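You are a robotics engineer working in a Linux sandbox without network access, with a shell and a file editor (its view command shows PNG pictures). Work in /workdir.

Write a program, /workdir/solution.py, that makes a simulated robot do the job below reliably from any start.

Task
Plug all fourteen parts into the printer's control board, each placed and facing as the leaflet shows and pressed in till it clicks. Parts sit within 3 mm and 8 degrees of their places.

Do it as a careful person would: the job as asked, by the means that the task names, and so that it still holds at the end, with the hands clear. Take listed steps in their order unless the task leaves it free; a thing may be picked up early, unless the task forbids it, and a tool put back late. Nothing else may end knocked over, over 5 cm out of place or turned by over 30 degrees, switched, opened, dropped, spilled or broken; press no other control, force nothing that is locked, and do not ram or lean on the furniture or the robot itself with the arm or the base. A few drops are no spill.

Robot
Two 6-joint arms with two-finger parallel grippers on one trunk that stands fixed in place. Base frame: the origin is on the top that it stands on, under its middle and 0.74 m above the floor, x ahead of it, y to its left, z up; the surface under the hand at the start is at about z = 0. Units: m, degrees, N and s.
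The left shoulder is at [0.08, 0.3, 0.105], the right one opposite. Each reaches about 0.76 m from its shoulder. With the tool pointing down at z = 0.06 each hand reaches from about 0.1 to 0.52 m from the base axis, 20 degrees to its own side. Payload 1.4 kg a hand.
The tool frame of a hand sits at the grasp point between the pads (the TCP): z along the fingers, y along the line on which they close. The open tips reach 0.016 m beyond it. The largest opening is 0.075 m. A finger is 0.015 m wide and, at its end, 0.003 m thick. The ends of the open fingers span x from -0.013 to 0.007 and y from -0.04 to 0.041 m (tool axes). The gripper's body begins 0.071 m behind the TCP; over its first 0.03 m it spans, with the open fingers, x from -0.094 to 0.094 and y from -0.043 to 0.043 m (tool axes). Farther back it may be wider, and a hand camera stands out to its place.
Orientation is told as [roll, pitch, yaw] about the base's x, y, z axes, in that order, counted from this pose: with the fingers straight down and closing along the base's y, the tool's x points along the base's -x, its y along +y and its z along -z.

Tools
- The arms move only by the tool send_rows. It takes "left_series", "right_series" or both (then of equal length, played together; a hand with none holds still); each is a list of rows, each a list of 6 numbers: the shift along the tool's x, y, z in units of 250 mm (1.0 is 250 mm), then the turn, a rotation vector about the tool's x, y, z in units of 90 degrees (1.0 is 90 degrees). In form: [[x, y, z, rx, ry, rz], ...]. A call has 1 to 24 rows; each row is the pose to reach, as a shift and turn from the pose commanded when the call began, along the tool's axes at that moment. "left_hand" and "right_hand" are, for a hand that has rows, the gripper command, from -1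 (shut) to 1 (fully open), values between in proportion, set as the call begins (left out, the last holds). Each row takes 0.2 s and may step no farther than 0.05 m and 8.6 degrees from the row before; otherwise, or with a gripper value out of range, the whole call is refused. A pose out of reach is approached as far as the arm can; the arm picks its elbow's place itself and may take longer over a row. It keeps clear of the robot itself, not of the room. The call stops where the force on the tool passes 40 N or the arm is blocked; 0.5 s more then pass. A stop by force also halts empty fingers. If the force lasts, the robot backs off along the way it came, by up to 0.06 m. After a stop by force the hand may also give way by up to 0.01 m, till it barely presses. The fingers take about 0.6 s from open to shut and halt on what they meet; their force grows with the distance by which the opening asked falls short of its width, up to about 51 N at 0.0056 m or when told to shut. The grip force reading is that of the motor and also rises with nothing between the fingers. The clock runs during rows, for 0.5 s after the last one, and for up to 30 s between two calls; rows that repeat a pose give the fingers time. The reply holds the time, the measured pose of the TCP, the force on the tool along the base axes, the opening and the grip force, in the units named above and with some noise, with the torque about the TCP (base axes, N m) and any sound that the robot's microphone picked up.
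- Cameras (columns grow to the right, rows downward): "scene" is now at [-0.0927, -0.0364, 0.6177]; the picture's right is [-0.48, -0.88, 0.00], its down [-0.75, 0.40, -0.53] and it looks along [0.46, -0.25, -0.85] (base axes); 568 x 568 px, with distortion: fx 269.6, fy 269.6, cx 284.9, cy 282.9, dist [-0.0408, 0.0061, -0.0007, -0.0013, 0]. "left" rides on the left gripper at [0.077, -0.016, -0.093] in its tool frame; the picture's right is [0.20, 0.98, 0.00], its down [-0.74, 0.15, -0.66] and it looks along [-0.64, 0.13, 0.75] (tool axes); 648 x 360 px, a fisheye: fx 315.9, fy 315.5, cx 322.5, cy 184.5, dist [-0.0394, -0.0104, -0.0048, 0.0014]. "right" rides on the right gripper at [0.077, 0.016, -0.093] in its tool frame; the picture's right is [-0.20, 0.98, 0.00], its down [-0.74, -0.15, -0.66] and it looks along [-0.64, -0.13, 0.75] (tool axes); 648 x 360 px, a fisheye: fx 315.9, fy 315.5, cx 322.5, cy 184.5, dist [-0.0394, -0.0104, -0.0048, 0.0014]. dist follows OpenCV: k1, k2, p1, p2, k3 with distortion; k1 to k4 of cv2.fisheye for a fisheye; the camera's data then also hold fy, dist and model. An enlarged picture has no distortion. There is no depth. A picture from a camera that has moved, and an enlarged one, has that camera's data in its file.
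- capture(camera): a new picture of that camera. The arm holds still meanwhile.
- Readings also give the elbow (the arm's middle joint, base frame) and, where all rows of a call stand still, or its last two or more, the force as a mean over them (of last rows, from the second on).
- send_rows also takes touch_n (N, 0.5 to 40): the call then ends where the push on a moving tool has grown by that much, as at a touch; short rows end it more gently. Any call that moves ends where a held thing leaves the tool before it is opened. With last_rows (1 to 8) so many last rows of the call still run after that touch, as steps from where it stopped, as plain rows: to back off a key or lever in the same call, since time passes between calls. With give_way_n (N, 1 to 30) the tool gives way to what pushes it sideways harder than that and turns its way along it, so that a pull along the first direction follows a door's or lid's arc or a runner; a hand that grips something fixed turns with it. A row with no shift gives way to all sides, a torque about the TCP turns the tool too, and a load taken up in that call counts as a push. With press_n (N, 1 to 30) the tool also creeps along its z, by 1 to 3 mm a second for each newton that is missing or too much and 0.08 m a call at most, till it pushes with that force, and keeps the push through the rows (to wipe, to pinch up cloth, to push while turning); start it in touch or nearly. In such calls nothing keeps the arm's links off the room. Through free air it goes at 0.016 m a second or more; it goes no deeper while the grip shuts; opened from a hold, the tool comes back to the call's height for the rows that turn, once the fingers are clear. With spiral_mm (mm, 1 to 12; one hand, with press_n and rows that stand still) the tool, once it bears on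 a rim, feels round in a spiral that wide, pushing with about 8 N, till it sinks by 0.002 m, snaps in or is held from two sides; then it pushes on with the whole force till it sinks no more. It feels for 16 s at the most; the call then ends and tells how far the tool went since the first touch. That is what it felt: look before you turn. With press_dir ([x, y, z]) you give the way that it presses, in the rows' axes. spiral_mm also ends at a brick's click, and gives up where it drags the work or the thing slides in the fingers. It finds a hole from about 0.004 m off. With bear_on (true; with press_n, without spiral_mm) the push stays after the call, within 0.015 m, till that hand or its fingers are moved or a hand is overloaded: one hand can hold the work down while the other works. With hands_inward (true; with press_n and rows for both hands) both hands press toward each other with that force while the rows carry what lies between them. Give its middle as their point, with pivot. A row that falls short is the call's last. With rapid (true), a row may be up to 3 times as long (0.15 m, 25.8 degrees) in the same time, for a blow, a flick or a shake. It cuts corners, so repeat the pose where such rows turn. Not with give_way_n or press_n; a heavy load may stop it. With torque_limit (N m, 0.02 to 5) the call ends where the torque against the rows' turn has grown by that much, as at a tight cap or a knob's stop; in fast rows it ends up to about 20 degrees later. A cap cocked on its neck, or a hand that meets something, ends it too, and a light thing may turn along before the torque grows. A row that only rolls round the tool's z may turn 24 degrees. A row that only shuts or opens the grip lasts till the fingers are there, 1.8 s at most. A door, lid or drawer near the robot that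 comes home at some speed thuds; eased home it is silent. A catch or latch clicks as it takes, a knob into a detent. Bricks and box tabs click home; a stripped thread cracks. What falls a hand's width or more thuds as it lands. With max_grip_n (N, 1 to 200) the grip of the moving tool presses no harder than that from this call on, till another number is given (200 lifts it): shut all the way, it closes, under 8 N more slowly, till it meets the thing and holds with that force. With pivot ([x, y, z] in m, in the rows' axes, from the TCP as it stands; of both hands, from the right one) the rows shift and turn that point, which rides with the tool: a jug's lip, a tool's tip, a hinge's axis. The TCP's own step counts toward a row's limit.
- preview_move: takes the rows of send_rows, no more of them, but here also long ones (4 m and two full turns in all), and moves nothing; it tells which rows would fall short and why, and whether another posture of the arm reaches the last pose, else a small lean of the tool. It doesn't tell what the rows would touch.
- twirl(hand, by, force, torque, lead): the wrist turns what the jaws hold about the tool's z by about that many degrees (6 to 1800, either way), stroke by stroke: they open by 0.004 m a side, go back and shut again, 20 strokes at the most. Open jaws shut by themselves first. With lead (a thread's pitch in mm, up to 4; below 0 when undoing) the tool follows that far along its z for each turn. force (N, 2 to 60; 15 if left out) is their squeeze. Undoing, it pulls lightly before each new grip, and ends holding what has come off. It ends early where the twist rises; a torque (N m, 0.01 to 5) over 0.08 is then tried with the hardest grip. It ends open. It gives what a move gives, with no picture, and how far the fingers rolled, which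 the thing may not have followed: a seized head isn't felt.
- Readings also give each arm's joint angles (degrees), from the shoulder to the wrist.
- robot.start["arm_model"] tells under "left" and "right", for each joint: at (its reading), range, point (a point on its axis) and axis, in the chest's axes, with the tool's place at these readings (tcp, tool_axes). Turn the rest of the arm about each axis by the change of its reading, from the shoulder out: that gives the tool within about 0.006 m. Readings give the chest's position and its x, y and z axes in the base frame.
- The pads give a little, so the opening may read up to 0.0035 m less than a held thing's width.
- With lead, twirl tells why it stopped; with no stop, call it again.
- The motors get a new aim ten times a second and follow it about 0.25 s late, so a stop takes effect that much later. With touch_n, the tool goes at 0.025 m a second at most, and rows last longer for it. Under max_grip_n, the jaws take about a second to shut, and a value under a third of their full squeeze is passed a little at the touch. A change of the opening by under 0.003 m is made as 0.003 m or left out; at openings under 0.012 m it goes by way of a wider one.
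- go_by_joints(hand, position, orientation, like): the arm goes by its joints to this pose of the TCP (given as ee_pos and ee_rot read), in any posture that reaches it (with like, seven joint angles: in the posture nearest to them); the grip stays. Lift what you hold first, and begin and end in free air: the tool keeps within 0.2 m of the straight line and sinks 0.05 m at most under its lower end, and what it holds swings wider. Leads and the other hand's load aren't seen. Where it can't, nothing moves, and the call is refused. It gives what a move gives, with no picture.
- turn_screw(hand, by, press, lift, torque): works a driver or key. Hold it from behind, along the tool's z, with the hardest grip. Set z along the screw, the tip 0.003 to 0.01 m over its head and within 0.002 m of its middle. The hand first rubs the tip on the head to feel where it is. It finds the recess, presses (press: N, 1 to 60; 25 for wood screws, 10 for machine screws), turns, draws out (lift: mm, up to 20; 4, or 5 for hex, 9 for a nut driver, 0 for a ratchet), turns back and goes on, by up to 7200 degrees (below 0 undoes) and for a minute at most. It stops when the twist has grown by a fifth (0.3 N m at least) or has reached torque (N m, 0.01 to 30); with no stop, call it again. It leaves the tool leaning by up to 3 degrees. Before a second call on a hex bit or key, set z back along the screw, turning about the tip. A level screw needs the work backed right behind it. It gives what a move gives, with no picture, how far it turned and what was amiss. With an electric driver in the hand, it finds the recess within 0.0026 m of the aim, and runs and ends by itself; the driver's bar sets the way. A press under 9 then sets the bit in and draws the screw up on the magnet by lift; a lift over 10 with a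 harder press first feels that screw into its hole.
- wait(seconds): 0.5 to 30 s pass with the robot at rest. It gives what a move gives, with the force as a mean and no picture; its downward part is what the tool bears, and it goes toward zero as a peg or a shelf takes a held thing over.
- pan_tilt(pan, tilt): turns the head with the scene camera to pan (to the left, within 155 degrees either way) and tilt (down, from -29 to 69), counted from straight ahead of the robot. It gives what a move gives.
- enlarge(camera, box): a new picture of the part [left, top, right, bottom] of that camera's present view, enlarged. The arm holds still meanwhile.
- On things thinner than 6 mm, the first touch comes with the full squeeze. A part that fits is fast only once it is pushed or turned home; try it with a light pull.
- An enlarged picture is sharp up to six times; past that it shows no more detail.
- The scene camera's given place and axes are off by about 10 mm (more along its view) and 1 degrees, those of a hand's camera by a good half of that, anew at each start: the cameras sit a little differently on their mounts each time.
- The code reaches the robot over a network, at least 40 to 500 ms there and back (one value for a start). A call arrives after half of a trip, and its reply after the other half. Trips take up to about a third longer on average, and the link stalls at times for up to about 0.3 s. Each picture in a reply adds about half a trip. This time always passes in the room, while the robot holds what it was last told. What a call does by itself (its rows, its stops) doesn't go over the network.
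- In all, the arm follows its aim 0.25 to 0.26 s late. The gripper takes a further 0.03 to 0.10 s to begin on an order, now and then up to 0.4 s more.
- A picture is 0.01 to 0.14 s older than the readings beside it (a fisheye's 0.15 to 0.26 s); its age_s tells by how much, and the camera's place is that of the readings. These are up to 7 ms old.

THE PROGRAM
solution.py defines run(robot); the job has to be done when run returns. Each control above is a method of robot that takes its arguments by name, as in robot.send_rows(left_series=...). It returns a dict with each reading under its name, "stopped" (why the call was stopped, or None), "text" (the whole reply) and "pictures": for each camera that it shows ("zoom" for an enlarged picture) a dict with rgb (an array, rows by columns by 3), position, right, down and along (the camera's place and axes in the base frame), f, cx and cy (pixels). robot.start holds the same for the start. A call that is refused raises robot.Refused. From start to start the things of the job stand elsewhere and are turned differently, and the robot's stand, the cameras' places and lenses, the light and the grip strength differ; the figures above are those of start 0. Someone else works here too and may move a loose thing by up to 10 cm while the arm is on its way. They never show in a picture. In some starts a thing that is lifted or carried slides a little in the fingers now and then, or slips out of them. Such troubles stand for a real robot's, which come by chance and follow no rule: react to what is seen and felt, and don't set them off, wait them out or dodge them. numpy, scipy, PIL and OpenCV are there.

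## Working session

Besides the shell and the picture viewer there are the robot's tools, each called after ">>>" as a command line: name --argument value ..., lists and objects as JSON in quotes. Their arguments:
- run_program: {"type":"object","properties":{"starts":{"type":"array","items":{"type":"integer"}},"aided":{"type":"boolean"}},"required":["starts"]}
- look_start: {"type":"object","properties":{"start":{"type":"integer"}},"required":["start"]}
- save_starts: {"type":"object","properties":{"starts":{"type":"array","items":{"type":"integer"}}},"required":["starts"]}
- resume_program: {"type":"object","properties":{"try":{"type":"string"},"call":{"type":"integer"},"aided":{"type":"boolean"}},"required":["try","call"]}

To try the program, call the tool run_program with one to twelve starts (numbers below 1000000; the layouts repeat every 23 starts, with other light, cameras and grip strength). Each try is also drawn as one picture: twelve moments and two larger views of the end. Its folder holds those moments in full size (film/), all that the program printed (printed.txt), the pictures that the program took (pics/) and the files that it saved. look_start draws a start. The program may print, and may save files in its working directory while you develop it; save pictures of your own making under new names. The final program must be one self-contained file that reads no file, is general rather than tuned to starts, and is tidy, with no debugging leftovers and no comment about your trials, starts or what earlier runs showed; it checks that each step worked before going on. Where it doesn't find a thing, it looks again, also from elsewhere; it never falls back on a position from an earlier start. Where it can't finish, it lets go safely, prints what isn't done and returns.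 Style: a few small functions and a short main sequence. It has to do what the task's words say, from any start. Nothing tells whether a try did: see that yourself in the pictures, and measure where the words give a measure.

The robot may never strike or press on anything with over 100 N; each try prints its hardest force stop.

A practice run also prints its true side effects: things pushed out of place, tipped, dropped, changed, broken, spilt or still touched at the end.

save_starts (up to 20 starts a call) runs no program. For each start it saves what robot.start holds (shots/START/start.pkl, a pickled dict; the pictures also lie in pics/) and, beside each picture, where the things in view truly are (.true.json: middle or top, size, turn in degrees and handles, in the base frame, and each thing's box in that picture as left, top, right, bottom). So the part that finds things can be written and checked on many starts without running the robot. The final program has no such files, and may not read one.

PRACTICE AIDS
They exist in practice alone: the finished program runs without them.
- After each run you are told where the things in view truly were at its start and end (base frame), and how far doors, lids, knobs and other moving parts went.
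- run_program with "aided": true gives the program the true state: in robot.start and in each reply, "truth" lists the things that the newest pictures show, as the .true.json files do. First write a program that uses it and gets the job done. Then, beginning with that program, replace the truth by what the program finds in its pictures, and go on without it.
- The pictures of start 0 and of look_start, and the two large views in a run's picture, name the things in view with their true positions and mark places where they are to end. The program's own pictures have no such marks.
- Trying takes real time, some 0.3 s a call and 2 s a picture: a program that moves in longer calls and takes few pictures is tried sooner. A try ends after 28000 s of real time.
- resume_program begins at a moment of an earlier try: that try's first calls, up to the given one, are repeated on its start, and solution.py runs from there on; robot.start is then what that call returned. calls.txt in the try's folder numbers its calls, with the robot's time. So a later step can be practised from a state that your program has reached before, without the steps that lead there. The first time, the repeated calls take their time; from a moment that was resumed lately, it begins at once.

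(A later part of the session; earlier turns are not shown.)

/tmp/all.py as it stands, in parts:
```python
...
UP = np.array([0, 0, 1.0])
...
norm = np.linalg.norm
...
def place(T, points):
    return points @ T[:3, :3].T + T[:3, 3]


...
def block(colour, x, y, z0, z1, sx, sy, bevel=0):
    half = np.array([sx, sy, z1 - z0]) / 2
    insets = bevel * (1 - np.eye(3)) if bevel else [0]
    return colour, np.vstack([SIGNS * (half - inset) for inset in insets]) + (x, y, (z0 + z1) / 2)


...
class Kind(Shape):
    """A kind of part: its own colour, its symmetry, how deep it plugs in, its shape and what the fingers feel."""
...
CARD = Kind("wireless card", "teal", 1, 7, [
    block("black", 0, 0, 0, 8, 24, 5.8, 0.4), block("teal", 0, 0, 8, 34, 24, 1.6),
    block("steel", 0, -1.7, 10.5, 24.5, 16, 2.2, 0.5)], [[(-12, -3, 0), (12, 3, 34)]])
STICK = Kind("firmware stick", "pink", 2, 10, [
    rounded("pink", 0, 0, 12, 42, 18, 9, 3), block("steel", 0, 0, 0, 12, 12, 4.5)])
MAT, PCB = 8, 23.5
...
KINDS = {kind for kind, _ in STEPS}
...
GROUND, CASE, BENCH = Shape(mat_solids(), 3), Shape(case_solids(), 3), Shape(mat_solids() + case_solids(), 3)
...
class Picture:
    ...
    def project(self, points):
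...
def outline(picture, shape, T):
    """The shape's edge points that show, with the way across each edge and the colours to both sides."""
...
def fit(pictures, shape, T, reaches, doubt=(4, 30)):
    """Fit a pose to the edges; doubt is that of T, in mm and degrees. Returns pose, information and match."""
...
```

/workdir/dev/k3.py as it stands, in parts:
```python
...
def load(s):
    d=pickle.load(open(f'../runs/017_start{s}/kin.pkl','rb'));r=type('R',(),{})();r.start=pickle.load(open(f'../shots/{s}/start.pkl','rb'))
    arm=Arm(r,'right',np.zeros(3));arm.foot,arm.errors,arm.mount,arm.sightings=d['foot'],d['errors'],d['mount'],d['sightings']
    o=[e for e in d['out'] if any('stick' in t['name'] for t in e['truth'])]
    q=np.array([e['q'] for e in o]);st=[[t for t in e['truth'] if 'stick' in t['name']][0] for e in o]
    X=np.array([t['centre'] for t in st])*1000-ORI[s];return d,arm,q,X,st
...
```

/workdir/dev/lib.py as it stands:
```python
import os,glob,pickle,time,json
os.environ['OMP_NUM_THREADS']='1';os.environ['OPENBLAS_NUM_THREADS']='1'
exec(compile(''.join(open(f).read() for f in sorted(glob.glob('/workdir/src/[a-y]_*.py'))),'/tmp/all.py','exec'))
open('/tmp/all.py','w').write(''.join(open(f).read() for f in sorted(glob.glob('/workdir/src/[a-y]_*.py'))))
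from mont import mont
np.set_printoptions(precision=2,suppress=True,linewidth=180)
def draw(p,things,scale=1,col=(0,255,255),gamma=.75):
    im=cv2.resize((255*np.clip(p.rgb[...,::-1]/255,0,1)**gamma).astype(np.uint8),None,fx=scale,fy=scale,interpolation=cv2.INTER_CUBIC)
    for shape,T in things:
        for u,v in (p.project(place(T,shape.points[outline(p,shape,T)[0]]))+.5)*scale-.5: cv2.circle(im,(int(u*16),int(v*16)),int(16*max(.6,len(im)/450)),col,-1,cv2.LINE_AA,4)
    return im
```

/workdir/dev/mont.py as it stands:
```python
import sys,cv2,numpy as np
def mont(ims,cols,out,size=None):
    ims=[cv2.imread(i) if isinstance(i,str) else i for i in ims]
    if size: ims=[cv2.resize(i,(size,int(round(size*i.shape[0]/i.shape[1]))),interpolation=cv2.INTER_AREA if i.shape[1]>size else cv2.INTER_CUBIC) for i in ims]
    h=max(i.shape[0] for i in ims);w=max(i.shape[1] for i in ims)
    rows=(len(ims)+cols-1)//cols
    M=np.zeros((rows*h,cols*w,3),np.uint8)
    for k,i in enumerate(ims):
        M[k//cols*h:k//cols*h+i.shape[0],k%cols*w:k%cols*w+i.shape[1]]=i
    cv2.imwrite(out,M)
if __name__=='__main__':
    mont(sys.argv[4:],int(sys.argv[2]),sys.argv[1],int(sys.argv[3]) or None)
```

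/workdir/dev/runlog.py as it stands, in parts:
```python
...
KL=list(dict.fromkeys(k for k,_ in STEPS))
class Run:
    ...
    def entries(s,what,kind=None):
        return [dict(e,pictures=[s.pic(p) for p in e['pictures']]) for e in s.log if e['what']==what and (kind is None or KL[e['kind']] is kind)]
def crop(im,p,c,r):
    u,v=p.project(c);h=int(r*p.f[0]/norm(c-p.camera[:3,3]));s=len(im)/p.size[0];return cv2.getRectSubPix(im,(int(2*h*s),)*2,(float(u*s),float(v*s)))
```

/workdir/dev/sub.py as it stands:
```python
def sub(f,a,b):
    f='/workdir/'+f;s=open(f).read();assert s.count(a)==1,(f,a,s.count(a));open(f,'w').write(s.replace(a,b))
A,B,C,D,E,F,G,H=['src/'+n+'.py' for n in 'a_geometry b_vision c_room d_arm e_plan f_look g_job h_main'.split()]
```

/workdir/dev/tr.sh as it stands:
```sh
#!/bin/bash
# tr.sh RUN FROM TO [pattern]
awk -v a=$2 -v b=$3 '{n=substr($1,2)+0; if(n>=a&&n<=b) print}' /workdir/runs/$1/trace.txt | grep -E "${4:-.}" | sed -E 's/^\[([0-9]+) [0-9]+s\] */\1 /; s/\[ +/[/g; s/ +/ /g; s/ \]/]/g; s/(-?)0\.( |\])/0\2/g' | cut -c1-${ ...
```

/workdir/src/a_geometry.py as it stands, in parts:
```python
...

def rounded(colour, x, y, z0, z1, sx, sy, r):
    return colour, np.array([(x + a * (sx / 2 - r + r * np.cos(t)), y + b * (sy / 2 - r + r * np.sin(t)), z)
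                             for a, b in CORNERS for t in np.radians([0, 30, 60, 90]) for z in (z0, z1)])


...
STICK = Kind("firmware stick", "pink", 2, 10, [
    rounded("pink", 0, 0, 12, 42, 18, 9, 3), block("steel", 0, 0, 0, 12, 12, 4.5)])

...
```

```bash
cd /workdir && W=170 dev/tr.sh 019_start5 900 1400 | grep -v -E "gather|case \[|settled" | grep -v -E "look term|plan .* (LAY|UP)|fingers (0|36) " | cut -c1-150 | head -80
```

```text
903 press TOP z [3.4 3.2 3. 3.1 2.9 1.2 -0.5 3.6] xy [-2.6 1.3] [-3.5 2.8] F 31 open 0.0 clicks 0 False
909 look board fan odds 964 per 0.6 at [-5. -55.3 39.8] moved [-2.6 1.3 1.8] up [0.01, -0.09, 1.0] turned 5 rested [0 0 0]
909 ===== terminal block 11
948 plan 0s right PLUG y lean 0 0 pad [0 -0.1 16.3] width 14.2 open 28.2 to [-45.8 71.6 23.5] q [40 6. 29. 58. -1. 84.]
957 in hand [0.2 0.2 -0.8 0.3 0.7 0.2] odds 540 per 1.4
964 wiggle 2.5 [-1.4 -0.7 7.1] -> [-1.5 -0.4 7.1] turn [-0.1 0.1 -0.2]
965 wiggle 3.5 [-1.5 -0.4 7.1] -> [-1.5 -0.1 7.2] turn [-0.2 0.1 -0.3]
966 wiggle 4.5 [-1.5 -0.1 7.2] -> [1.5 -1.7 7.4] turn [-0.6 -1. -0.2]
973 press held z [7.4 7. 5.8 5.4 4. 3.5 3.3 6.8] xy [1.5 -1.7] [-1. -1.6] F 33 open 13.0 clicks 0 False
976 in hand [0 0.1 -1. 0.2 1.8 0.2] odds 572 per 1.5
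986 text: ['heard: snap']
987 press held z [1.2 1.3 1.1 0.8 -1.6 0.5] xy [0.2 1.6] [-1.5 2.6] F 22 open 13.0 clicks 1 True
988 fingers 28 -> 28.0 miss [0.2 1.6 1.2] shift [0.1 0.4 -0.1] F [0.9, -0.2, 1.2]
994 ===== terminal block 12
1009 fingers 33 -> 33.0 miss [-0.1 -0.7 1.1] shift [-0.2 0 0.1] F [-0.3, 0.3, -0.7]
1033 plan 0s right PLUG y lean 0 0 pad [-3. -0.1 16.3] width 14.2 open 28.1 to [-45.9 26.5 23.5] q [57. 7. 28. 58. -1. -81.]
1042 in hand [-1.1 0.4 -1.1 -0.1 1. 0.3] odds 378 per 1.1
1051 text: ['heard: snap']
1052 press held z [3.1 2.7 2.4 0.8 1.7] xy [0.2 -0.2] [-1.1 -1.] F 20 open 13.0 clicks 1 True
1053 fingers 28 -> 28.0 miss [0.2 -0.2 3.1] shift [0 0.3 0] F [1.9, -0.6, 1.9]
1059 ===== wireless card 13
1064 look wireless card odds 457 per 1.2 at [11. -172. 26.2] moved [1. -2. -0.7] up [0.01, -0.02, 1.0] turned 2 rested [0 0 0] lead 395 in 2
1064 plan 0s right PLUG y lean 0 0 pad [-3. 0 17.] width 6.0 open 20.4 to [-45.3 -21.3 23.5] q [-49. 18. 14. 61. -3. 41.]
1072 in hand [-0.1 0.3 0 -0.1 0.7 0.5] odds 60 per 0.4
1079 wiggle 2.5 [-2. 0.9 6.1] -> [-2.5 0.2 6.] turn [0.2 0.4 0.4]
1080 wiggle 3.5 [-2.5 0.2 6.] -> [-2.1 0.7 5.7] turn [0.3 -0.1 0.2]
1081 wiggle 4.5 [-2.1 0.7 5.7] -> [-0.6 1.4 5.8] turn [0.4 -0.1 0.1]
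1088 press held z [5.8 5.7 5.7 4.9 2.7 2.6 2.1 5.3] xy [-0.6 1.4] [-3.2 2.2] F 33 open 5.0 clicks 0 False
1091 in hand [0 0.2 -0.2 0.1 1.3 0.6] odds 59 per 0.4
1095 wiggle 2.5 [-1.9 0.6 5.7] -> [-2.2 0.4 5.6] turn [0.2 0.3 0.3]
1096 wiggle 3.5 [-2.2 0.4 5.6] -> [-2.1 0.6 5.6] turn [0.2 0 0.6]
1097 wiggle 4.5 [-2.1 0.6 5.6] -> [-1.3 0.7 5.5] turn [0.4 -0.2 0.3]
1104 press held z [5.5 5.6 5.5 4.4 2.4 2.2 1.7 5.1] xy [-1.3 0.7] [-4. 2.1] F 32 open 5.0 clicks 0 False
1107 in hand [-0.1 0.1 -0.2 0.1 1. 0.5] odds 44 per 0.3
1111 wiggle 2.5 [-1.9 0.9 4.2] -> [-2.3 0.6 4.1] turn [0.3 0.7 0.4]
1112 wiggle 3.5 [-2.3 0.6 4.1] -> [-2.4 0.6 4.1] turn [0.2 0.4 0.5]
1113 wiggle 4.5 [-2.4 0.6 4.1] -> [-2.2 1. 4.1] turn [0.2 0.3 -0.2]
1120 press held z [4.1 4.1 4. 3.5 1.7 1.4 0.2 3.9] xy [-2.2 1.] [-5.3 1.4] F 32 open 5.0 clicks 0 True
1121 fingers 20 -> 20.0 miss [-1.9 0.9 4.2] shift [0.9 -1.3 0] F [-0.7, 0.2, 1.1]
1127 look wireless card odds 434 per 1.1 at [-46.3 -28.1 40.7] moved [-1. -6.9 0.2] up [-0.91, 0.02, 0.41] turned 66 rested [0 0 0] lead 322 in 2
1136 in hand [-1.5 0 -1.1 0 1.8 0.6] odds 28 per 0.1
1142 fingers 20 -> 20.0 miss [-2.1 2.4 3.] shift [0.6 -1.3 0.3] F [0.0, 0.3, 1.0]
1148 look wireless card odds 635 per 1.4 at [11.3 -171.6 28.] moved [1.3 -0.4 0.2] up [-0.3, -0.01, 0.96] turned 13 rested [0 0 0] lead 396 in 2
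1148 plan 0s right PLUG y lean 12 5 pad [-3. 0 16.7] width 6.0 open 20.0 to [-45.2 -21.6 23.5] q [-51. 29. 1. 74. 3. 32.]
1156 in hand [0.1 0.1 0 -0.3 0.4 0.1] odds 73 per 0.4
1161 wiggle 2.5 [-0.9 1.4 5.3] -> [-1.1 1.2 5.3] turn [0.3 0.1 0.5]
1162 wiggle 3.5 [-1.1 1.2 5.3] -> [-0.8 1.3 5.2] turn [0.4 0.1 0.6]
1163 wiggle 4.5 [-0.8 1.3 5.2] -> [0.1 2.5 5.2] turn [0.5 -0.2 0.5]
1170 press held z [5.2 5.1 4.8 4.2 2.1 1.9 1.8 5.6] xy [0.1 2.5] [-2.1 4.5] F 32 open 5.0 clicks 0 False
1173 in hand [0.2 0.1 -0.1 -0.2 0.6 0.1] odds 80 per 0.5
1178 wiggle 2.5 [-0.9 0.6 5.6] -> [-1. 0.6 5.5] turn [0 0 0.6]
1179 wiggle 3.5 [-1. 0.6 5.5] -> [-0.7 0.9 5.6] turn [0 -0.1 0.5]
1180 wiggle 4.5 [-0.7 0.9 5.6] -> [-0.5 1.3 5.6] turn [0.1 -0.3 0.3]
1187 press held z [5.6 5.5 5.3 4.2 2.5 2.3 2. 5.4] xy [-0.5 1.3] [-2.8 2.6] F 31 open 5.0 clicks 0 False
1190 in hand [0.3 0 -0.1 -0.3 1.4 0.3] odds 85 per 0.5
1197 wiggle 2.5 [-3.2 2. 5.6] -> [-4.2 1.2 5.5] turn [0.4 0.7 0.6]
1198 wiggle 3.5 [-4.2 1.2 5.5] -> [-3.8 1.1 5.4] turn [0.3 0.7 0.4]
1199 wiggle 4.5 [-3.8 1.1 5.4] -> [-3. 0.9 5.4] turn [0.2 0.4 0.3]
1206 press held z [5.4 5.3 5.1 3.9 2.7 1.9 1.9 5.4] xy [-3. 0.9] [-5.2 2.7] F 33 open 5.0 clicks 0 False
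1208 HITCH the part doesn't go in
1213 fingers 20 -> 20.0 miss [-2. 1. 2.9] shift [-0.1 -0.1 0.1] F [-0.6, 1.5, -0.4]
1224 look wireless card odds 542 per 1.1 at [10.5 -168.8 29.9] moved [-0.8 2.8 1.9] up [-0.32, 0.01, 0.95] turned 2 rested [0 0 0] lead 475 in 2
1224 plan 0s right PLUG y lean 14 5 pad [-3. 0 16.7] width 6.0 open 20.0 to [-46.3 -21.8 23.5] q [-52. 29. 1. 75. 5. 31.]
1232 in hand [0.1 0.5 0.3 0.1 0 0.3] odds 76 per 0.5
1239 wiggle 2.5 [0.1 0.1 3.8] -> [-0.1 0.1 3.6] turn [0 0.1 0]
1240 wiggle 3.5 [-0.1 0.1 3.6] -> [-0.1 0.1 3.4] turn [-0.1 0.1 0.4]
1242 text: ['heard: snap']
1243 press held z [3.4 2. 0.6 1.] xy [-0.1 0.1] [-0.3 -0.1] F 12 open 5.0 clicks 1 True
1244 fingers 20 -> 20.0 miss [0.1 0.1 3.8] shift [0 0 0] F [0.2, -0.1, 1.4]
1250 look wireless card odds 442 per 1.2 at [-46.8 -21.3 40.2] moved [-1.2 1.2 -0.3] up [-0.01, -0.02, 1.0] turned 2 rested [0 0 0] lead 355 in 2
1250 ===== firmware stick 14
1255 look firmware stick odds 1070 per 2.5 at [-44.4 -170.3 30.9] moved [0.6 -0.3 0] up [0.0, -0.0, 1.0] turned 0 rested [-0.3 0.6 1.1]
1255 plan 0s right PLUG x lean 0 0 pad [0 0 20] width 18.0 open 32.0 to [-45.8 -72.5 23.5] q [-45. 10 23. 60 -3. -47.]
1263 in hand [-0.5 0.3 0.7 0.8 -2.4 0.2] odds 1248 per 2.4
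1273 text: ['heard: snap']
1274 press held z [5.1 4.4 3.6 2.2 -1.8 -0.7] xy [0.6 -0.9] [1.9 -0.5] F 19 open 17.0 clicks 1 True
1275 fingers 32 -> 32.0 miss [0.6 -0.9 5.1] shift [-0.2 0 0.1] F [-0.9, 0.5, -2.5]
1280 look firmware stick odds 907 per 2.2 at [-44. -72.9 41.6] moved [1.9 -0.8 -2.9] up [0.01, 0.04, 1.0] turned 3 rested [0 0 0]
1291 press TOP z [1.2 0.6 0.3 0.1 0.1 -0.5 -3.1 0.8] xy [1. 0.4] [1.5 1.1] F 28 open 0.0 clicks 0 True
1303 press TOP z [1.1 0.4 0.3 0.2 0.1 -0.8 -2.1 0.8] xy [0.6 0] [0.2 0.6] F 29 open 0.0 clicks 0 True
```

```bash
cd /workdir/dev && cat > st2.py <<'E'
import sys,re
from runlog import *
def vec(s): return np.array([float(x) for x in s.split()])
for name in sys.argv[1:]:
    log=pickle.load(open(f'/workdir/runs/{name}/log.pkl','rb'));hands={e['pictures'][0]['call']:e for e in log if e['what']=='hand'}
    out=[];cur=None
    for l in open(f'/workdir/runs/{name}/trace.txt'):
        n=int(l[1:].split()[0])
        if 'plan' in l: plug='PLUG' in l
        if 'in hand' in l:
            cur=dict(e=hands[n],n=n,hand=vec(re.findall(r'\[([^\]]*)\]',l)[1]),first=None,w=0)
        if 'settled' in l: cur['settle']=vec(re.findall(r'\[([^\]]*)\]',l)[1])
        if 'wiggle' in l:
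            cur['w']+=1
            if cur['first'] is None: cur['first']=vec(re.findall(r'\[([^\]]*)\]',l)[1])
        if 'press held' in l:
            v=re.findall(r'\[([^\]]*)\]',l);z=vec(v[1]);xy=vec(v[2]);e=cur['e'];R=(e['goal']@e['hold'])[:2,:2]
            first=cur['first'] if cur['first'] is not None else np.r_[xy,z[0]]
            f=lambda v:' '.join('%4.1f'%x for x in v)
            print(name[-2:],'%4d'%n,KL[e['kind']].name[:4],'hand',f(cur['hand'][[0,1,2,4]]),'| touch',f(first),'w%d'%cur['w'],'| press',f(xy),'%4.1f'%z[0],'tool',f(R.T@xy),'| end %4.1f'%z[-1],'F',re.search(r'F (\d+)',l)[1],'' if 'clicks 1' in l else 'NO')
E
python3 st2.py 019_start0 019_start2 019_start4 019_start5 019_start7 019_start9
```

```text
t0   96 step hand  0.2  0.3 -0.5  1.5 | touch -0.6  0.1  0.7 w0 | press -0.6  0.1  0.7 tool  0.6  0.1 | end -0.1 F 16 
t0  161 step hand -0.5  0.1 -1.8  1.8 | touch  0.0 -0.3  0.7 w0 | press  0.0 -0.3  0.7 tool -0.0 -0.3 | end -1.1 F 19 
t0  227 step hand -0.5  0.3 -0.6  1.3 | touch -0.1  0.0  0.7 w0 | press -0.1  0.0  0.7 tool  0.1  0.0 | end -0.2 F 15 
t0  289 step hand  0.6  0.2 -0.3  1.1 | touch -0.1 -0.2  0.6 w0 | press -0.1 -0.2  0.6 tool  0.1 -0.2 | end -0.4 F 20 
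t0  380 step hand -0.4  0.2 -1.5  1.4 | touch  0.1 -0.1  0.8 w0 | press  0.1 -0.1  0.8 tool -0.1 -0.1 | end -0.9 F 15 
t0  428 heat hand -0.2  0.1  0.1  0.2 | touch  0.5 -0.4  4.8 w3 | press  0.8  0.4  4.0 tool -0.8  0.4 | end -0.7 F 19 
t0 1039 yell hand -0.3  0.1 -0.3  0.5 | touch  0.3  0.3  5.1 w3 | press  0.3 -0.4  4.0 tool -0.4  0.3 | end -0.4 F 19 
t0 1067 boar hand -0.1  0.2 -0.7 -0.3 | touch -0.4 -0.8  1.8 w0 | press -0.4 -0.8  1.8 tool  0.4 -0.8 | end  0.1 F 20 
t0 1311 term hand  0.7 -0.2 -0.4 -2.0 | touch -1.0 -0.3  0.6 w0 | press -1.0 -0.3  0.6 tool -0.3 -1.0 | end -0.6 F 15 
t0 1378 term hand  1.4  0.0  0.1 -0.7 | touch -0.1  0.0  1.3 w0 | press -0.1  0.0  1.3 tool -0.0 -0.1 | end  0.1 F 16 
t0 1405 wire hand  0.4  0.2  0.4  0.0 | touch  0.5 -0.2  3.6 w1 | press  0.2 -0.7  3.2 tool -0.7  0.2 | end -0.3 F 9 
t0 1438 firm hand  1.0 -0.1  0.8 -1.2 | touch -0.5  1.0  6.9 w3 | press -0.4 -0.7  6.8 tool  0.4 -0.7 | end  7.1 F 32 NO
t0 1506 firm hand -0.7  0.1  0.0 -1.8 | touch -2.0  1.5  8.3 w3 | press  0.6 -0.5  4.6 tool -0.6 -0.5 | end -1.6 F 19 
t0 1574 red  hand  0.9 -0.0  0.4 -0.2 | touch  0.1 -0.1  4.6 w3 | press -0.3  0.3  3.5 tool -0.3  0.3 | end -0.6 F 20 
t0 1648 blue hand -1.1  0.2 -0.8  0.8 | touch  0.3  0.9  5.4 w3 | press  0.0  0.5  4.4 tool  0.5  0.0 | end  0.3 F 20 
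t2   95 step hand -1.5  1.3 -1.1  1.7 | touch  0.2 -0.1  1.3 w0 | press  0.2 -0.1  1.3 tool -0.2 -0.1 | end -0.0 F 21 
t2  158 step hand -0.9  1.4  0.3 -1.1 | touch -0.2 -0.1  1.0 w0 | press -0.2 -0.1  1.0 tool  0.2 -0.1 | end  0.1 F 18 
t2  207 step hand -2.3  1.4 -0.8  1.3 | touch -1.5 -0.6  5.9 w1 | press  0.0 -0.1  1.1 tool -0.0 -0.1 | end  0.1 F 16 
t2  329 step hand -0.7  1.4 -0.7  1.0 | touch  1.0  0.6  2.0 w0 | press  1.0  0.6  2.0 tool -1.0  0.6 | end -0.2 F 14 
t2  401 step hand -1.1  1.5 -0.0 -0.2 | touch  0.3 -0.0  1.3 w0 | press  0.3 -0.0  1.3 tool -0.3 -0.0 | end  0.3 F 16 
t2  454 heat hand -0.7  1.2  0.4 -0.0 | touch  0.6 -0.4  5.0 w3 | press  0.9 -0.8  4.3 tool -0.9 -0.8 | end -0.6 F 25 
t2  526 red  hand  0.1  1.0  0.5 -0.6 | touch -0.9  1.0  5.1 w3 | press -0.9  1.1  3.9 tool -1.1  0.9 | end -0.8 F 21 
t2  595 blue hand -1.5  1.1 -0.3  0.2 | touch -0.5  0.5  4.5 w3 | press -0.7  1.3  3.8 tool -1.3  0.7 | end -0.9 F 20 
t2  664 yell hand -0.4  0.3 -0.0 -0.3 | touch  0.5  1.4  4.8 w3 | press  0.1  1.4  3.9 tool -1.4 -0.1 | end -0.6 F 21 
t2  693 boar hand -1.8  0.7 -0.5 -1.4 | touch  0.1 -0.7  0.8 w0 | press  0.1 -0.7  0.8 tool -0.1 -0.7 | end -1.0 F 24 
t2  758 term hand -1.1  1.3 -0.9  0.8 | touch -0.1 -1.3  1.6 w0 | press -0.1 -1.3  1.6 tool -1.3 -0.1 | end  0.6 F 20 
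t2  822 term hand -1.9  1.6 -0.8  1.5 | touch -1.3 -0.2  2.9 w0 | press -1.3 -0.2  2.9 tool  0.2  1.3 | end  1.6 F 23 
t2  851 wire hand -1.1  1.4 -0.0  0.7 | touch  0.1 -0.7  4.9 w3 | press  0.1 -0.8  3.4 tool -0.8  0.1 | end -0.3 F 17 
t2  878 firm hand -2.2  0.6 -1.0 -2.3 | touch  1.0 -0.6  5.1 w0 | press  1.0 -0.6  5.1 tool -1.0 -0.6 | end -0.8 F 19 
t4   77 step hand  0.0 -0.5 -0.3  1.0 | touch -0.2  0.6  1.6 w0 | press -0.2  0.6  1.6 tool  0.2  0.6 | end  0.2 F 19 
t4  127 step hand  2.1 -0.6  0.4  0.8 | touch -0.1 -0.1  1.0 w0 | press -0.1 -0.1  1.0 tool  0.1 -0.1 | end -0.3 F 24 
t4  174 step hand -0.4 -0.6 -1.3  1.7 | touch -0.1 -0.3  1.2 w0 | press -0.1 -0.3  1.2 tool  0.1 -0.3 | end -0.9 F 18 
t4  257 step hand -2.5 -0.4 -1.5 -0.3 | touch -0.6  0.1  2.3 w0 | press -0.6  0.1  2.3 tool  0.6  0.1 | end  1.1 F 21 
t4  324 step hand  0.3 -0.6 -0.2  0.3 | touch  0.2 -0.2  1.2 w0 | press  0.2 -0.2  1.2 tool -0.2 -0.2 | end  0.3 F 24 
t4  391 heat hand -2.0 -0.6 -0.3  0.2 | touch  0.3  0.3  7.1 w3 | press  0.4  0.4  6.1 tool -0.4  0.4 | end  1.7 F 21 
t4  464 red  hand  0.3 -0.2  0.2  0.2 | touch  0.6  0.1  6.6 w3 | press  0.2  1.2  5.5 tool -1.2 -0.2 | end  1.1 F 24 
t4  536 blue hand -0.1 -0.5 -0.3  0.5 | touch  0.5 -0.0  5.1 w3 | press  0.4  0.5  3.8 tool -0.5 -0.4 | end -0.1 F 23 
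t4  610 yell hand  0.1 -0.4 -0.2 -0.2 | touch -2.6 -1.1  4.7 w2 | press  0.2  1.2  3.0 tool -1.2 -0.2 | end -1.8 F 22 
t4  639 boar hand  0.1 -0.2  0.3  0.7 | touch -0.9 -0.3  2.3 w1 | press -0.9 -0.4  2.0 tool  0.9 -0.4 | end  1.5 F 17 
t4  709 term hand  0.1 -0.4 -1.1  1.1 | touch  0.9  0.2  2.3 w0 | press  0.9  0.2  2.3 tool -0.2 -0.9 | end  1.0 F 16 
t4  771 term hand -0.1 -0.6  0.1  1.5 | touch -1.0  0.0  1.9 w0 | press -1.0  0.0  1.9 tool  1.0 -0.0 | end  0.6 F 16 
t4  800 wire hand  0.2 -0.6 -0.2 -0.2 | touch -0.7 -0.1  3.3 w0 | press -0.7 -0.1  3.3 tool -0.1 -0.7 | end -1.5 F 10 
t4  833 firm hand  0.3 -0.7  0.5 -1.8 | touch -1.4  0.3  8.3 w3 | press -1.1  0.6  8.0 tool  1.1  0.6 | end  8.2 F 33 NO
t4  898 firm hand -0.9 -0.5 -0.4 -2.4 | touch  0.1 -0.3  5.0 w0 | press  0.1 -0.3  5.0 tool -0.1 -0.3 | end -0.3 F 15 
t5   95 step hand -0.2  0.2 -1.0  0.8 | touch  0.6  0.0  1.0 w0 | press  0.6  0.0  1.0 tool -0.6  0.0 | end  0.3 F 16 
t5  174 step hand -0.4  0.3 -0.8 -1.1 | touch -0.7  0.7  5.8 w2 | press  1.3 -0.0  1.2 tool -1.3  0.0 | end -0.0 F 16 
t5  238 step hand  0.9  0.3  0.8 -2.0 | touch  0.8 -0.7  1.2 w0 | press  0.8 -0.7  1.2 tool -0.8 -0.7 | end  0.3 F 17 
t5  287 step hand  0.5  0.4  0.6  0.7 | touch  0.1 -0.8  1.6 w0 | press  0.1 -0.8  1.6 tool -0.1 -0.8 | end  0.4 F 18 
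t5  348 step hand -0.0  0.2 -0.5  0.7 | touch  1.0 -1.1  1.2 w0 | press  1.0 -1.1  1.2 tool -1.0 -1.1 | end -0.1 F 16 
t5  412 heat hand -0.5  0.5  1.3 -0.9 | touch -0.1 -0.3  6.2 w3 | press  0.7  0.3  5.3 tool -0.7  0.3 | end  0.6 F 20 
t5  541 red  hand  2.1  0.1  1.0 -0.5 | touch -1.4 -0.1  6.2 w3 | press -1.4 -0.6  5.8 tool  1.4 -0.6 | end  1.2 F 21 
t5  639 blue hand  0.3  0.1  0.2 -0.2 | touch -1.9  0.2  6.1 w3 | press  1.5 -0.3  4.5 tool -1.5 -0.3 | end -0.9 F 20 
t5  825 yell hand  0.0  0.3  0.5  3.7 | touch  1.3 -0.3  5.9 w3 | press  1.1 -0.1  5.6 tool -1.1 -0.1 | end  0.5 F 20 
t5  869 boar hand  0.0  0.2 -0.8 -0.0 | touch -1.0  0.3  3.8 w3 | press -1.5  0.3  3.7 tool  1.5  0.3 | end  3.6 F 31 NO
t5  973 term hand  0.2  0.2 -0.8  0.7 | touch -1.4 -0.7  7.1 w3 | press  1.5 -1.7  7.4 tool  1.7 -1.5 | end  6.8 F 33 NO
t5  987 term hand  0.0  0.1 -1.0  1.8 | touch  0.2  1.6  1.2 w0 | press  0.2  1.6  1.2 tool -1.6 -0.2 | end  0.5 F 22 
t5 1052 term hand -1.1  0.4 -1.1  1.0 | touch  0.2 -0.2  3.1 w0 | press  0.2 -0.2  3.1 tool -0.2  0.2 | end  1.7 F 20 
t5 1088 wire hand -0.1  0.3 -0.0  0.7 | touch -2.0  0.9  6.1 w3 | press -0.6  1.4  5.8 tool  1.4 -0.6 | end  5.3 F 33 NO
t5 1104 wire hand -0.0  0.2 -0.2  1.3 | touch -1.9  0.6  5.7 w3 | press -1.3  0.7  5.5 tool  0.7 -1.3 | end  5.1 F 32 NO
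t5 1120 wire hand -0.1  0.1 -0.2  1.0 | touch -1.9  0.9  4.2 w3 | press -2.2  1.0  4.1 tool  1.0 -2.2 | end  3.9 F 32 NO
t5 1170 wire hand  0.1  0.1  0.0  0.4 | touch -0.9  1.4  5.3 w3 | press  0.1  2.5  5.2 tool  2.5  0.1 | end  5.6 F 32 NO
t5 1187 wire hand  0.2  0.1 -0.1  0.6 | touch -0.9  0.6  5.6 w3 | press -0.5  1.3  5.6 tool  1.3 -0.5 | end  5.4 F 31 NO
t5 1206 wire hand  0.3  0.0 -0.1  1.4 | touch -3.2  2.0  5.6 w3 | press -3.0  0.9  5.4 tool  0.9 -3.0 | end  5.4 F 33 NO
t5 1243 wire hand  0.1  0.5  0.3  0.0 | touch  0.1  0.1  3.8 w2 | press -0.1  0.1  3.4 tool  0.1 -0.1 | end  1.0 F 12 
t5 1274 firm hand -0.5  0.3  0.7 -2.4 | touch  0.6 -0.9  5.1 w0 | press  0.6 -0.9  5.1 tool -0.6 -0.9 | end -0.7 F 19 
t7   96 step hand -0.8  0.8 -1.6  1.1 | touch -0.4 -0.0  1.1 w0 | press -0.4 -0.0  1.1 tool  0.4 -0.0 | end -0.6 F 20 
t7  166 step hand  0.3 -0.3  0.2  0.2 | touch -1.3  0.7  3.3 w2 | press -2.7 -0.4  2.0 tool  2.7 -0.4 | end -3.1 F 26 NO
t7  188 step hand  0.7  0.9  0.1  0.0 | touch -0.5 -0.2  1.0 w0 | press -0.5 -0.2  1.0 tool  0.5 -0.2 | end -0.1 F 19 
t7  248 step hand -0.7  0.9 -0.6  0.0 | touch -0.7  0.5  0.8 w0 | press -0.7  0.5  0.8 tool  0.7  0.5 | end  0.1 F 15 
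t7  310 step hand  0.1  0.9 -0.3  1.1 | touch -0.5  0.2  0.8 w0 | press -0.5  0.2  0.8 tool  0.5  0.2 | end -0.2 F 15 
t7  375 step hand  0.1  0.8 -0.3  2.2 | touch -0.7 -0.2  1.1 w0 | press -0.7 -0.2  1.1 tool  0.7 -0.2 | end -0.1 F 16 
t7  428 heat hand -0.4  0.6 -0.3 -0.3 | touch -1.8  0.3  5.6 w3 | press -2.2 -0.5  5.4 tool  2.2 -0.5 | end  5.7 F 31 NO
t7  453 heat hand  1.2  0.3  1.8  0.8 | touch -0.4  0.6  0.3 w0 | press -0.4  0.6  0.3 tool  0.4  0.6 | end -2.0 F 27 NO
t7  515 heat hand  1.4  0.7  0.6  0.2 | touch  0.4  0.1  4.9 w3 | press  0.2 -0.5  3.6 tool -0.5  0.2 | end -1.0 F 20 
t7  585 red  hand  0.7  0.5  0.6  0.2 | touch -2.3 -1.0  5.8 w3 | press  2.1 -2.4  5.2 tool  2.4 -2.1 | end  5.2 F 30 NO
t7  613 red  hand  0.8  0.4  0.9 -0.4 | touch  1.0 -0.4  4.0 w2 | press  0.9 -0.4  3.5 tool  0.4 -0.9 | end -0.7 F 23 
t7  680 blue hand -0.8  0.5 -0.4  1.1 | touch  0.5  0.0  3.9 w1 | press  0.5 -1.1  3.4 tool -1.1  0.5 | end -1.7 F 18 
t7  750 yell hand  0.7  0.5  0.6 -0.1 | touch -2.2  1.2  5.7 w3 | press  0.8 -0.2  4.2 tool -0.2  0.8 | end -1.0 F 23 
t7  989 term hand -0.1  0.6 -0.7  2.0 | touch -1.1 -0.4  6.5 w1 | press  0.5 -0.5  1.5 tool  0.5 -0.5 | end -0.5 F 15 
t7 1037 term hand -0.4  0.3 -1.3 -0.9 | touch  0.5 -0.9  0.7 w0 | press  0.5 -0.9  0.7 tool -0.9  0.5 | end -0.5 F 20 
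t7 1064 wire hand  0.9  0.6  0.8  0.9 | touch -1.6  1.2  4.8 w2 | press  0.3 -0.9  2.1 tool -0.9  0.3 | end -1.6 F 7 
t7 1098 firm hand  1.4  0.1  1.6 -3.0 | touch -1.1  0.1  7.5 w3 | press -0.8  0.1  7.3 tool  0.8  0.1 | end  7.4 F 33 NO
t7 1223 firm hand -1.3  0.6 -0.4 -2.0 | touch  0.6 -0.7  5.0 w0 | press  0.6 -0.7  5.0 tool -0.6 -0.7 | end -1.7 F 22 
t9   81 step hand -1.7  0.6 -0.9 -1.6 | touch -0.5 -0.3  1.5 w0 | press -0.5 -0.3  1.5 tool  0.5 -0.3 | end  0.2 F 20 
t9  129 step hand -1.4  0.6 -1.0 -1.4 | touch -0.6  0.1  1.7 w0 | press -0.6  0.1  1.7 tool  0.6  0.1 | end  0.7 F 20 
t9  191 step hand -0.6  0.6 -0.8 -0.1 | touch -0.4 -0.0  1.4 w0 | press -0.4 -0.0  1.4 tool  0.4  0.0 | end  0.4 F 15 
t9  240 step hand -0.3  0.6 -0.8  1.3 | touch -0.5 -0.1  1.5 w0 | press -0.5 -0.1  1.5 tool  0.5 -0.1 | end  0.5 F 21 
t9  303 step hand -0.9  0.6 -1.0  1.7 | touch -0.3  0.3  1.7 w0 | press -0.3  0.3  1.7 tool  0.3  0.3 | end  0.3 F 22 
t9  373 heat hand -1.4  0.5 -1.0  0.3 | touch -0.2  0.1  5.6 w3 | press -0.2 -0.3  4.8 tool  0.2 -0.3 | end  0.1 F 25 
t9  440 red  hand  0.7  0.2  0.4  0.1 | touch -0.5  0.8  5.2 w3 | press -0.6  1.3  4.1 tool -1.3  0.6 | end -0.6 F 19 
t9  541 blue hand  0.0  0.4  0.2  0.9 | touch -0.9  0.4  5.8 w3 | press -1.0  1.1  5.3 tool -1.1  1.0 | end  0.3 F 23 
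t9  612 yell hand -0.4  0.3 -0.2  0.3 | touch -0.4 -0.0  5.4 w3 | press -0.6 -1.2  4.6 tool -1.2 -0.6 | end  0.3 F 21 
t9  643 boar hand -0.8  0.5 -0.2  0.1 | touch -0.3 -0.0  2.3 w3 | press -0.4 -0.0  2.0 tool  0.4  0.0 | end  1.2 F 19 
t9  706 term hand -0.9  0.5 -0.9  1.1 | touch -0.5 -0.3  2.8 w0 | press -0.5 -0.3  2.8 tool -0.3 -0.5 | end  1.4 F 16 
t9  735 term hand  1.2  0.5  0.5  0.1 | touch -0.2 -1.0  2.4 w0 | press -0.2 -1.0  2.4 tool -1.0 -0.2 | end  1.4 F 20 
t9  763 wire hand -1.1  0.6 -0.5  0.2 | touch -0.2 -0.0  4.0 w2 | press -0.5 -0.5  3.4 tool -0.5 -0.5 | end -0.1 F 12 
t9  798 firm hand  0.5  0.1  0.6 -0.9 | touch -1.3  0.8  7.4 w3 | press -1.1  0.3  7.1 tool  1.1  0.3 | end  7.4 F 34 NO
t9  849 firm hand  0.0  0.5  0.8 -1.9 | touch -1.7  0.3  8.4 w3 | press -1.2 -0.9  8.1 tool  1.2 -0.9 | end  8.1 F 34 NO
t9  930 firm hand -0.1  0.5  0.7 -2.7 | touch  0.2 -0.8  5.6 w0 | press  0.2 -0.8  5.6 tool -0.8  0.2 | end -0.2 F 15 
```

```bash
cd /workdir/dev && cat lib.py | head -40; cat > v5.py <<'E'
from runlog import *
ims=[]
for name in ('019_start9','019_start4','019_start2'):
    r=Run(name)
    es=r.entries('hand',STICK)[:1]
    for e in es:
        p=e['pictures'][0]
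        for things in ([],[(STICK,e['T']),(CASE,e['seen'])]):
            im=draw(p,things,1) if 0 else None
            s=1200/p.size[0];im=cv2.resize((255*np.clip(p.rgb[...,::-1]/255,0,1)**.7).astype(np.uint8),None,fx=s,fy=s,interpolation=cv2.INTER_CUBIC)
            for shape,T in things:
                for u,v in (p.project(place(T,shape.points[outline(p,shape,T)[0]]))+.5)*s-.5: cv2.circle(im,(int(u*16),int(v*16)),20,(0,0,255) if shape is CASE else (0,255,255),-1,cv2.LINE_AA,4)
            c=place(e['T'],UP*0)*.6+.4*e['goal'][:3,3]
            ims.append(cv2.resize(crop(im,p,c,38),(480,480)))
cv2.imwrite('/tmp/a.png',np.vstack([np.hstack(ims[0::2]),np.hstack(ims[1::2])]))
E
python3 v5.py
```

```text
import os,glob,pickle,time,json
os.environ['OMP_NUM_THREADS']='1';os.environ['OPENBLAS_NUM_THREADS']='1'
exec(compile(''.join(open(f).read() for f in sorted(glob.glob('/workdir/src/[a-y]_*.py'))),'/tmp/all.py','exec'))
open('/tmp/all.py','w').write(''.join(open(f).read() for f in sorted(glob.glob('/workdir/src/[a-y]_*.py'))))
from mont import mont
np.set_printoptions(precision=2,suppress=True,linewidth=180)
def draw(p,things,scale=1,col=(0,255,255),gamma=.75):
    im=cv2.resize((255*np.clip(p.rgb[...,::-1]/255,0,1)**gamma).astype(np.uint8),None,fx=scale,fy=scale,interpolation=cv2.INTER_CUBIC)
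    for shape,T in things:
        for u,v in (p.project(place(T,shape.points[outline(p,shape,T)[0]]))+.5)*scale-.5: cv2.circle(im,(int(u*16),int(v*16)),int(16*max(.6,len(im)/450)),col,-1,cv2.LINE_AA,4)
    return im
```

View /tmp/a.png

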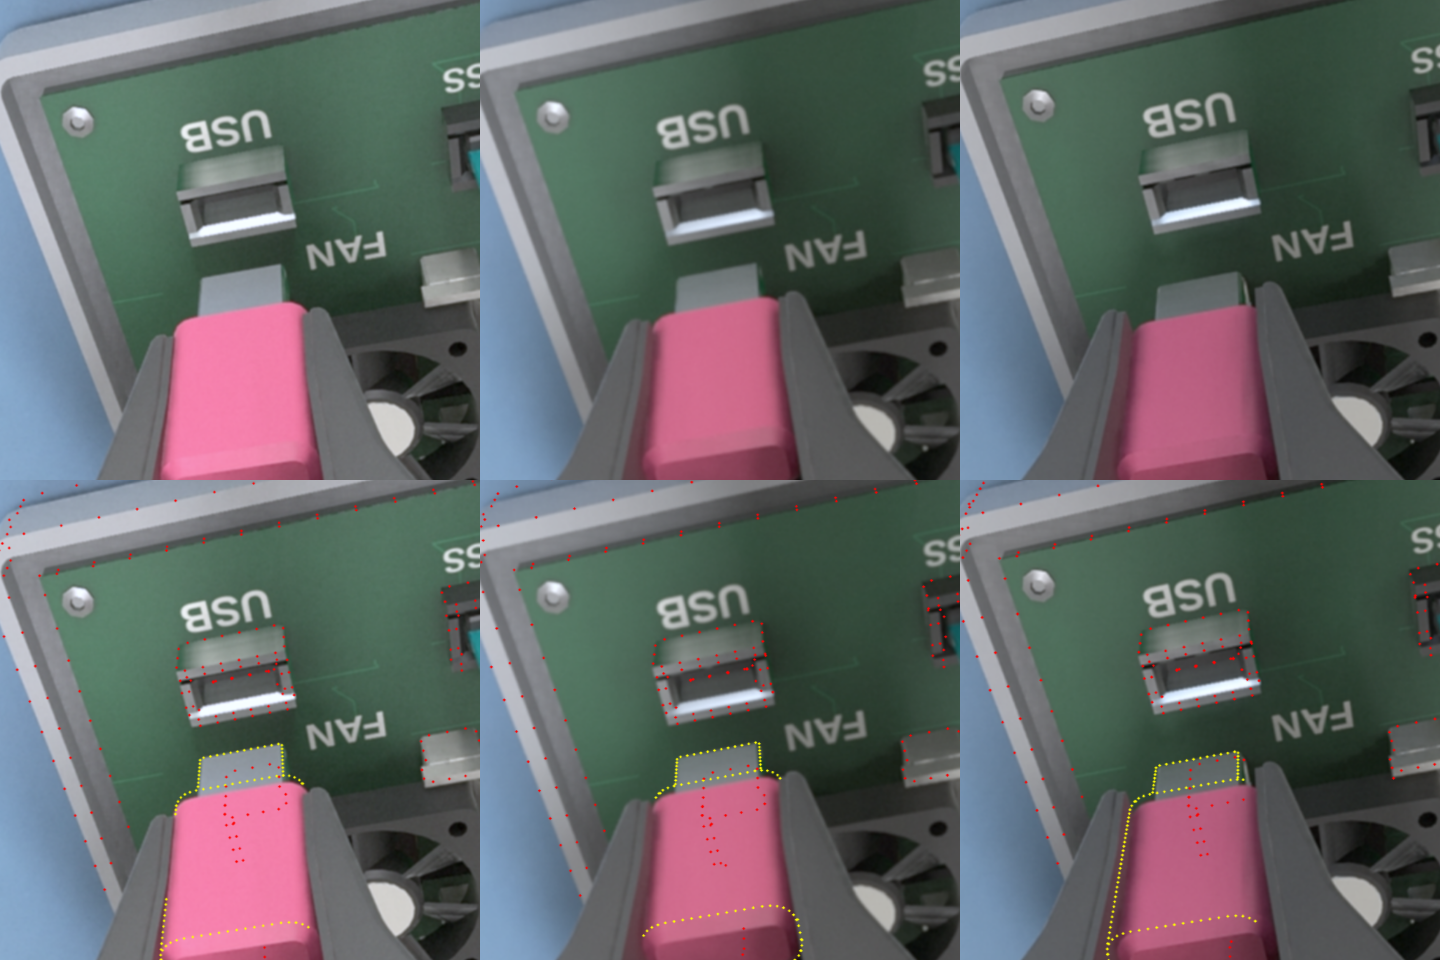

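```bash
cd /workdir/dev && cat >> runlog.py <<'E'
def big(p,things,c,r,size=400,gamma=.7):
    s=1200/p.size[0];im=cv2.resize((255*np.clip(p.rgb[...,::-1]/255,0,1)**gamma).astype(np.uint8),None,fx=s,fy=s,interpolation=cv2.INTER_CUBIC)
    for shape,T in things:
        for u,v in (p.project(place(T,shape.points[outline(p,shape,T)[0]]))+.5)*s-.5: cv2.circle(im,(int(u*16),int(v*16)),int(16*r*p.f[0]/norm(c-p.camera[:3,3])*s/220),(0,0,255) if shape in(CASE,GROUND) else (0,255,255),-1,cv2.LINE_AA,4)
    return cv2.resize(crop(im,p,c,r),(size,size),interpolation=cv2.INTER_AREA)
def sheet(ims,cols,f='/tmp/a.png'):
    ims=ims+[0*ims[0]]*(-len(ims)%cols);cv2.imwrite(f,np.vstack([np.hstack(ims[k:k+cols]) for k in range(0,len(ims),cols)]))
E
cat > v6.py <<'E'
from runlog import *
ims=[]
r=Run('019_start0')
for e in r.entries('look',STICK):
    for p in e['pictures']: ims.append(big(p,[],place(e['T'],STICK.centre),27,300))
sheet(ims,5)
E
python3 v6.py
```

```text
(no output)
```

View /tmp/a.png

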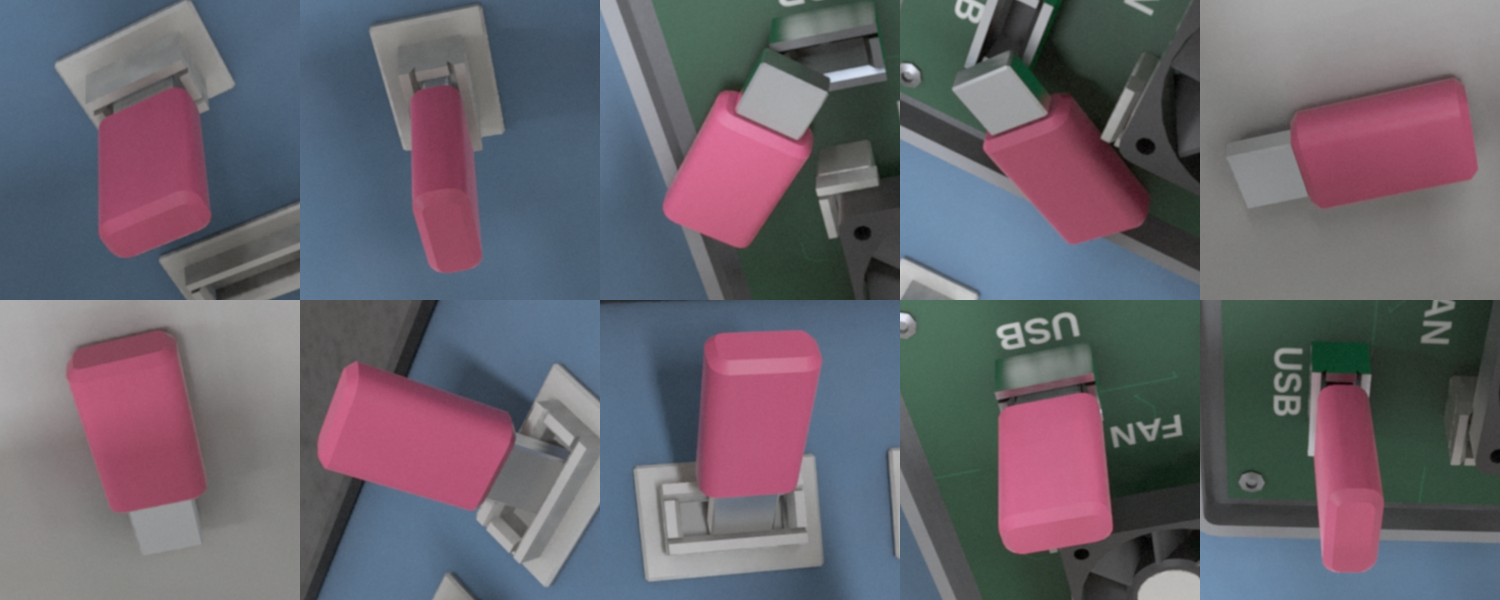

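```bash
cd /workdir/dev && python3 - <<'E'
from sub import *
sub(A,'''def rounded(colour, x, y, z0, z1, sx, sy, r):
    return colour, np.array([(x + a * (sx / 2 - r + r * np.cos(t)), y + b * (sy / 2 - r + r * np.sin(t)), z)
                             for a, b in CORNERS for t in np.radians([0, 30, 60, 90]) for z in (z0, z1)])''',
'''def rounded(colour, x, y, z0, z1, sx, sy, r, bevel=0):
    rings = {(z0, r - bevel), (z0 + bevel, r), (z1 - bevel, r), (z1, r - bevel)}
    return colour, np.array([(x + a * (sx / 2 - r + s * np.cos(t)), y + b * (sy / 2 - r + s * np.sin(t)), z)
                             for a, b in CORNERS for t in np.radians([0, 30, 60, 90]) for z, s in sorted(rings)])''')
E
cat > m1.py <<'E'
from runlog import *
es=[]
for n in (0,2,4,5,7,9): es+=Run(f'019_start{n}').entries('look',STICK)
seated=lambda e:abs(e['guess'][2,3]-PCB)<1 and abs(e['guess'][0,3]+47)<4 and e['T'][2,2]>.99
print(len(es),sum(map(seated,es)))
for z0,z1,r,bv in [(12,42,3,0),(12,42,3,1),(12,42,3,1.5),(12,42,2.5,1.5),(12,42,2.5,1.2),(12,42,3.5,1.2),(12,42,3,2)]:
    K=Kind("s","pink",2,10,[rounded("pink",0,0,z0,z1,18,9,r,bv),block("steel",0,0,0,12,12,4.5)]);KINDS.add(K)
    ms=[];off=[]
    for e in es[::1]:
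        if not seated(e) and len(ms)>14: continue
        T,_,m=fit(e['pictures'],K,e['T'],(1.2,.6,.4));ms.append(m)
        if seated(e): off.append(np.r_[place(T,K.centre)-place(e['guess'],K.centre),np.degrees(T[:2,2])])
    print(z0,z1,r,bv,'%.3f'%np.mean(ms),np.mean(off,0),np.std(off,0))
E
python3 m1.py
cat > m2.py <<'E'
from runlog import *
from collections import defaultdict
off=defaultdict(list)
for n in (0,2,4,5,7,9):
    for e in pickle.load(open(f'/workdir/runs/019_start{n}/log.pkl','rb')):
        if e['what']=='look' and e['T'][2,2]>.99 and abs(e['guess'][:2,3]).max()<90 and e['guess'][2,3]>23:
            K=KL[e['kind']];off[K.name].append(np.r_[place(e['T'],K.centre)-place(e['guess'],K.centre),np.degrees(e['T'][:2,2])])
for k,v in off.items(): print(k,len(v),np.median(v,0),np.std(v,0))
E
python3 m2.py
```

```text
31 6
12 42 3 0 0.383 [ 1.15 -0.41 -1.63 -1.34  0.19] [0.73 0.3  0.74 0.99 1.52]
12 42 3 1 0.364 [ 0.38 -0.25 -0.53  0.83 -0.23] [0.36 0.29 0.7  0.62 1.04]
12 42 3 1.5 0.397 [ 0.16 -0.21 -0.19  1.56 -0.48] [0.36 0.28 0.75 0.91 1.01]
12 42 2.5 1.5 0.423 [ 0.25 -0.11 -0.31  1.35 -0.52] [0.35 0.33 0.78 0.82 0.98]
12 42 2.5 1.2 0.395 [ 0.34 -0.14 -0.54  1.06 -0.42] [0.38 0.32 0.75 0.58 1.  ]
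12 42 3.5 1.2 0.347 [ 0.22 -0.37 -0.39  1.31 -0.21] [0.41 0.28 0.73 0.49 0.87]
12 42 3 2 0.331 [-0.08 -0.09  0.34  2.4  -0.86] [0.41 0.25 0.68 2.33 1.2 ]
stepper driver 30 [-0.15 -0.15  0.3   0.    0.  ] [0.4  0.35 0.   0.   0.  ]
heater relay 6 [-0.61 -0.25  0.3  -0.    0.  ] [0.36 0.26 0.6  0.   0.  ]
yellow fuse 5 [-0.72  0.46  0.3   0.01 -0.  ] [0.3  0.21 0.   0.   0.01]
board fan 7 [-0.28  0.02  0.   -0.    0.  ] [1.42 0.69 0.84 2.66 0.28]
terminal block 11 [-0.16  0.55  0.3  -0.   -0.  ] [0.47 0.8  0.39 1.89 0.68]
wireless card 6 [-0.92  1.19 -0.01  0.28  0.  ] [0.28 0.47 1.41 0.65 0.52]
firmware stick 6 [ 0.94 -0.4  -1.4  -0.39  0.62] [0.77 0.47 1.14 1.06 0.53]
red fuse 5 [-0.02  0.24  0.3   0.   -0.  ] [0.44 0.31 0.   0.   0.  ]
blue fuse 6 [-0.45  0.1   0.3   0.01 -0.  ] [0.27 0.34 0.45 2.76 2.77]
```

```bash
cd /workdir/dev && python3 - <<'E'
from sub import *
sub(A,'rounded("pink", 0, 0, 12, 42, 18, 9, 3)','rounded("pink", 0, 0, 12, 42, 18, 9, 2.5, 1.5)')
E
cat > v6.py <<'E'
from runlog import *
ims=[]
r=Run('019_start5')
es=r.entries('look',CARD)
for e in [es[0],es[1],es[-1]]:
    for p in e['pictures'][:2]: ims.append(big(p,[(CARD,e['T'])],place(e['T'],CARD.centre),24,380))
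for e in r.entries('hand',CARD)[:1]+r.entries('hand',CARD)[-1:]:
    p=e['pictures'][0];ims.append(big(p,[(CARD,e['T']),(CASE,e['seen'])],place(e['T'],UP*0)*.7+.3*e['goal'][:3,3],36,380))
sheet(ims,4)
E
python3 v6.py
```

```text
(no output)
```

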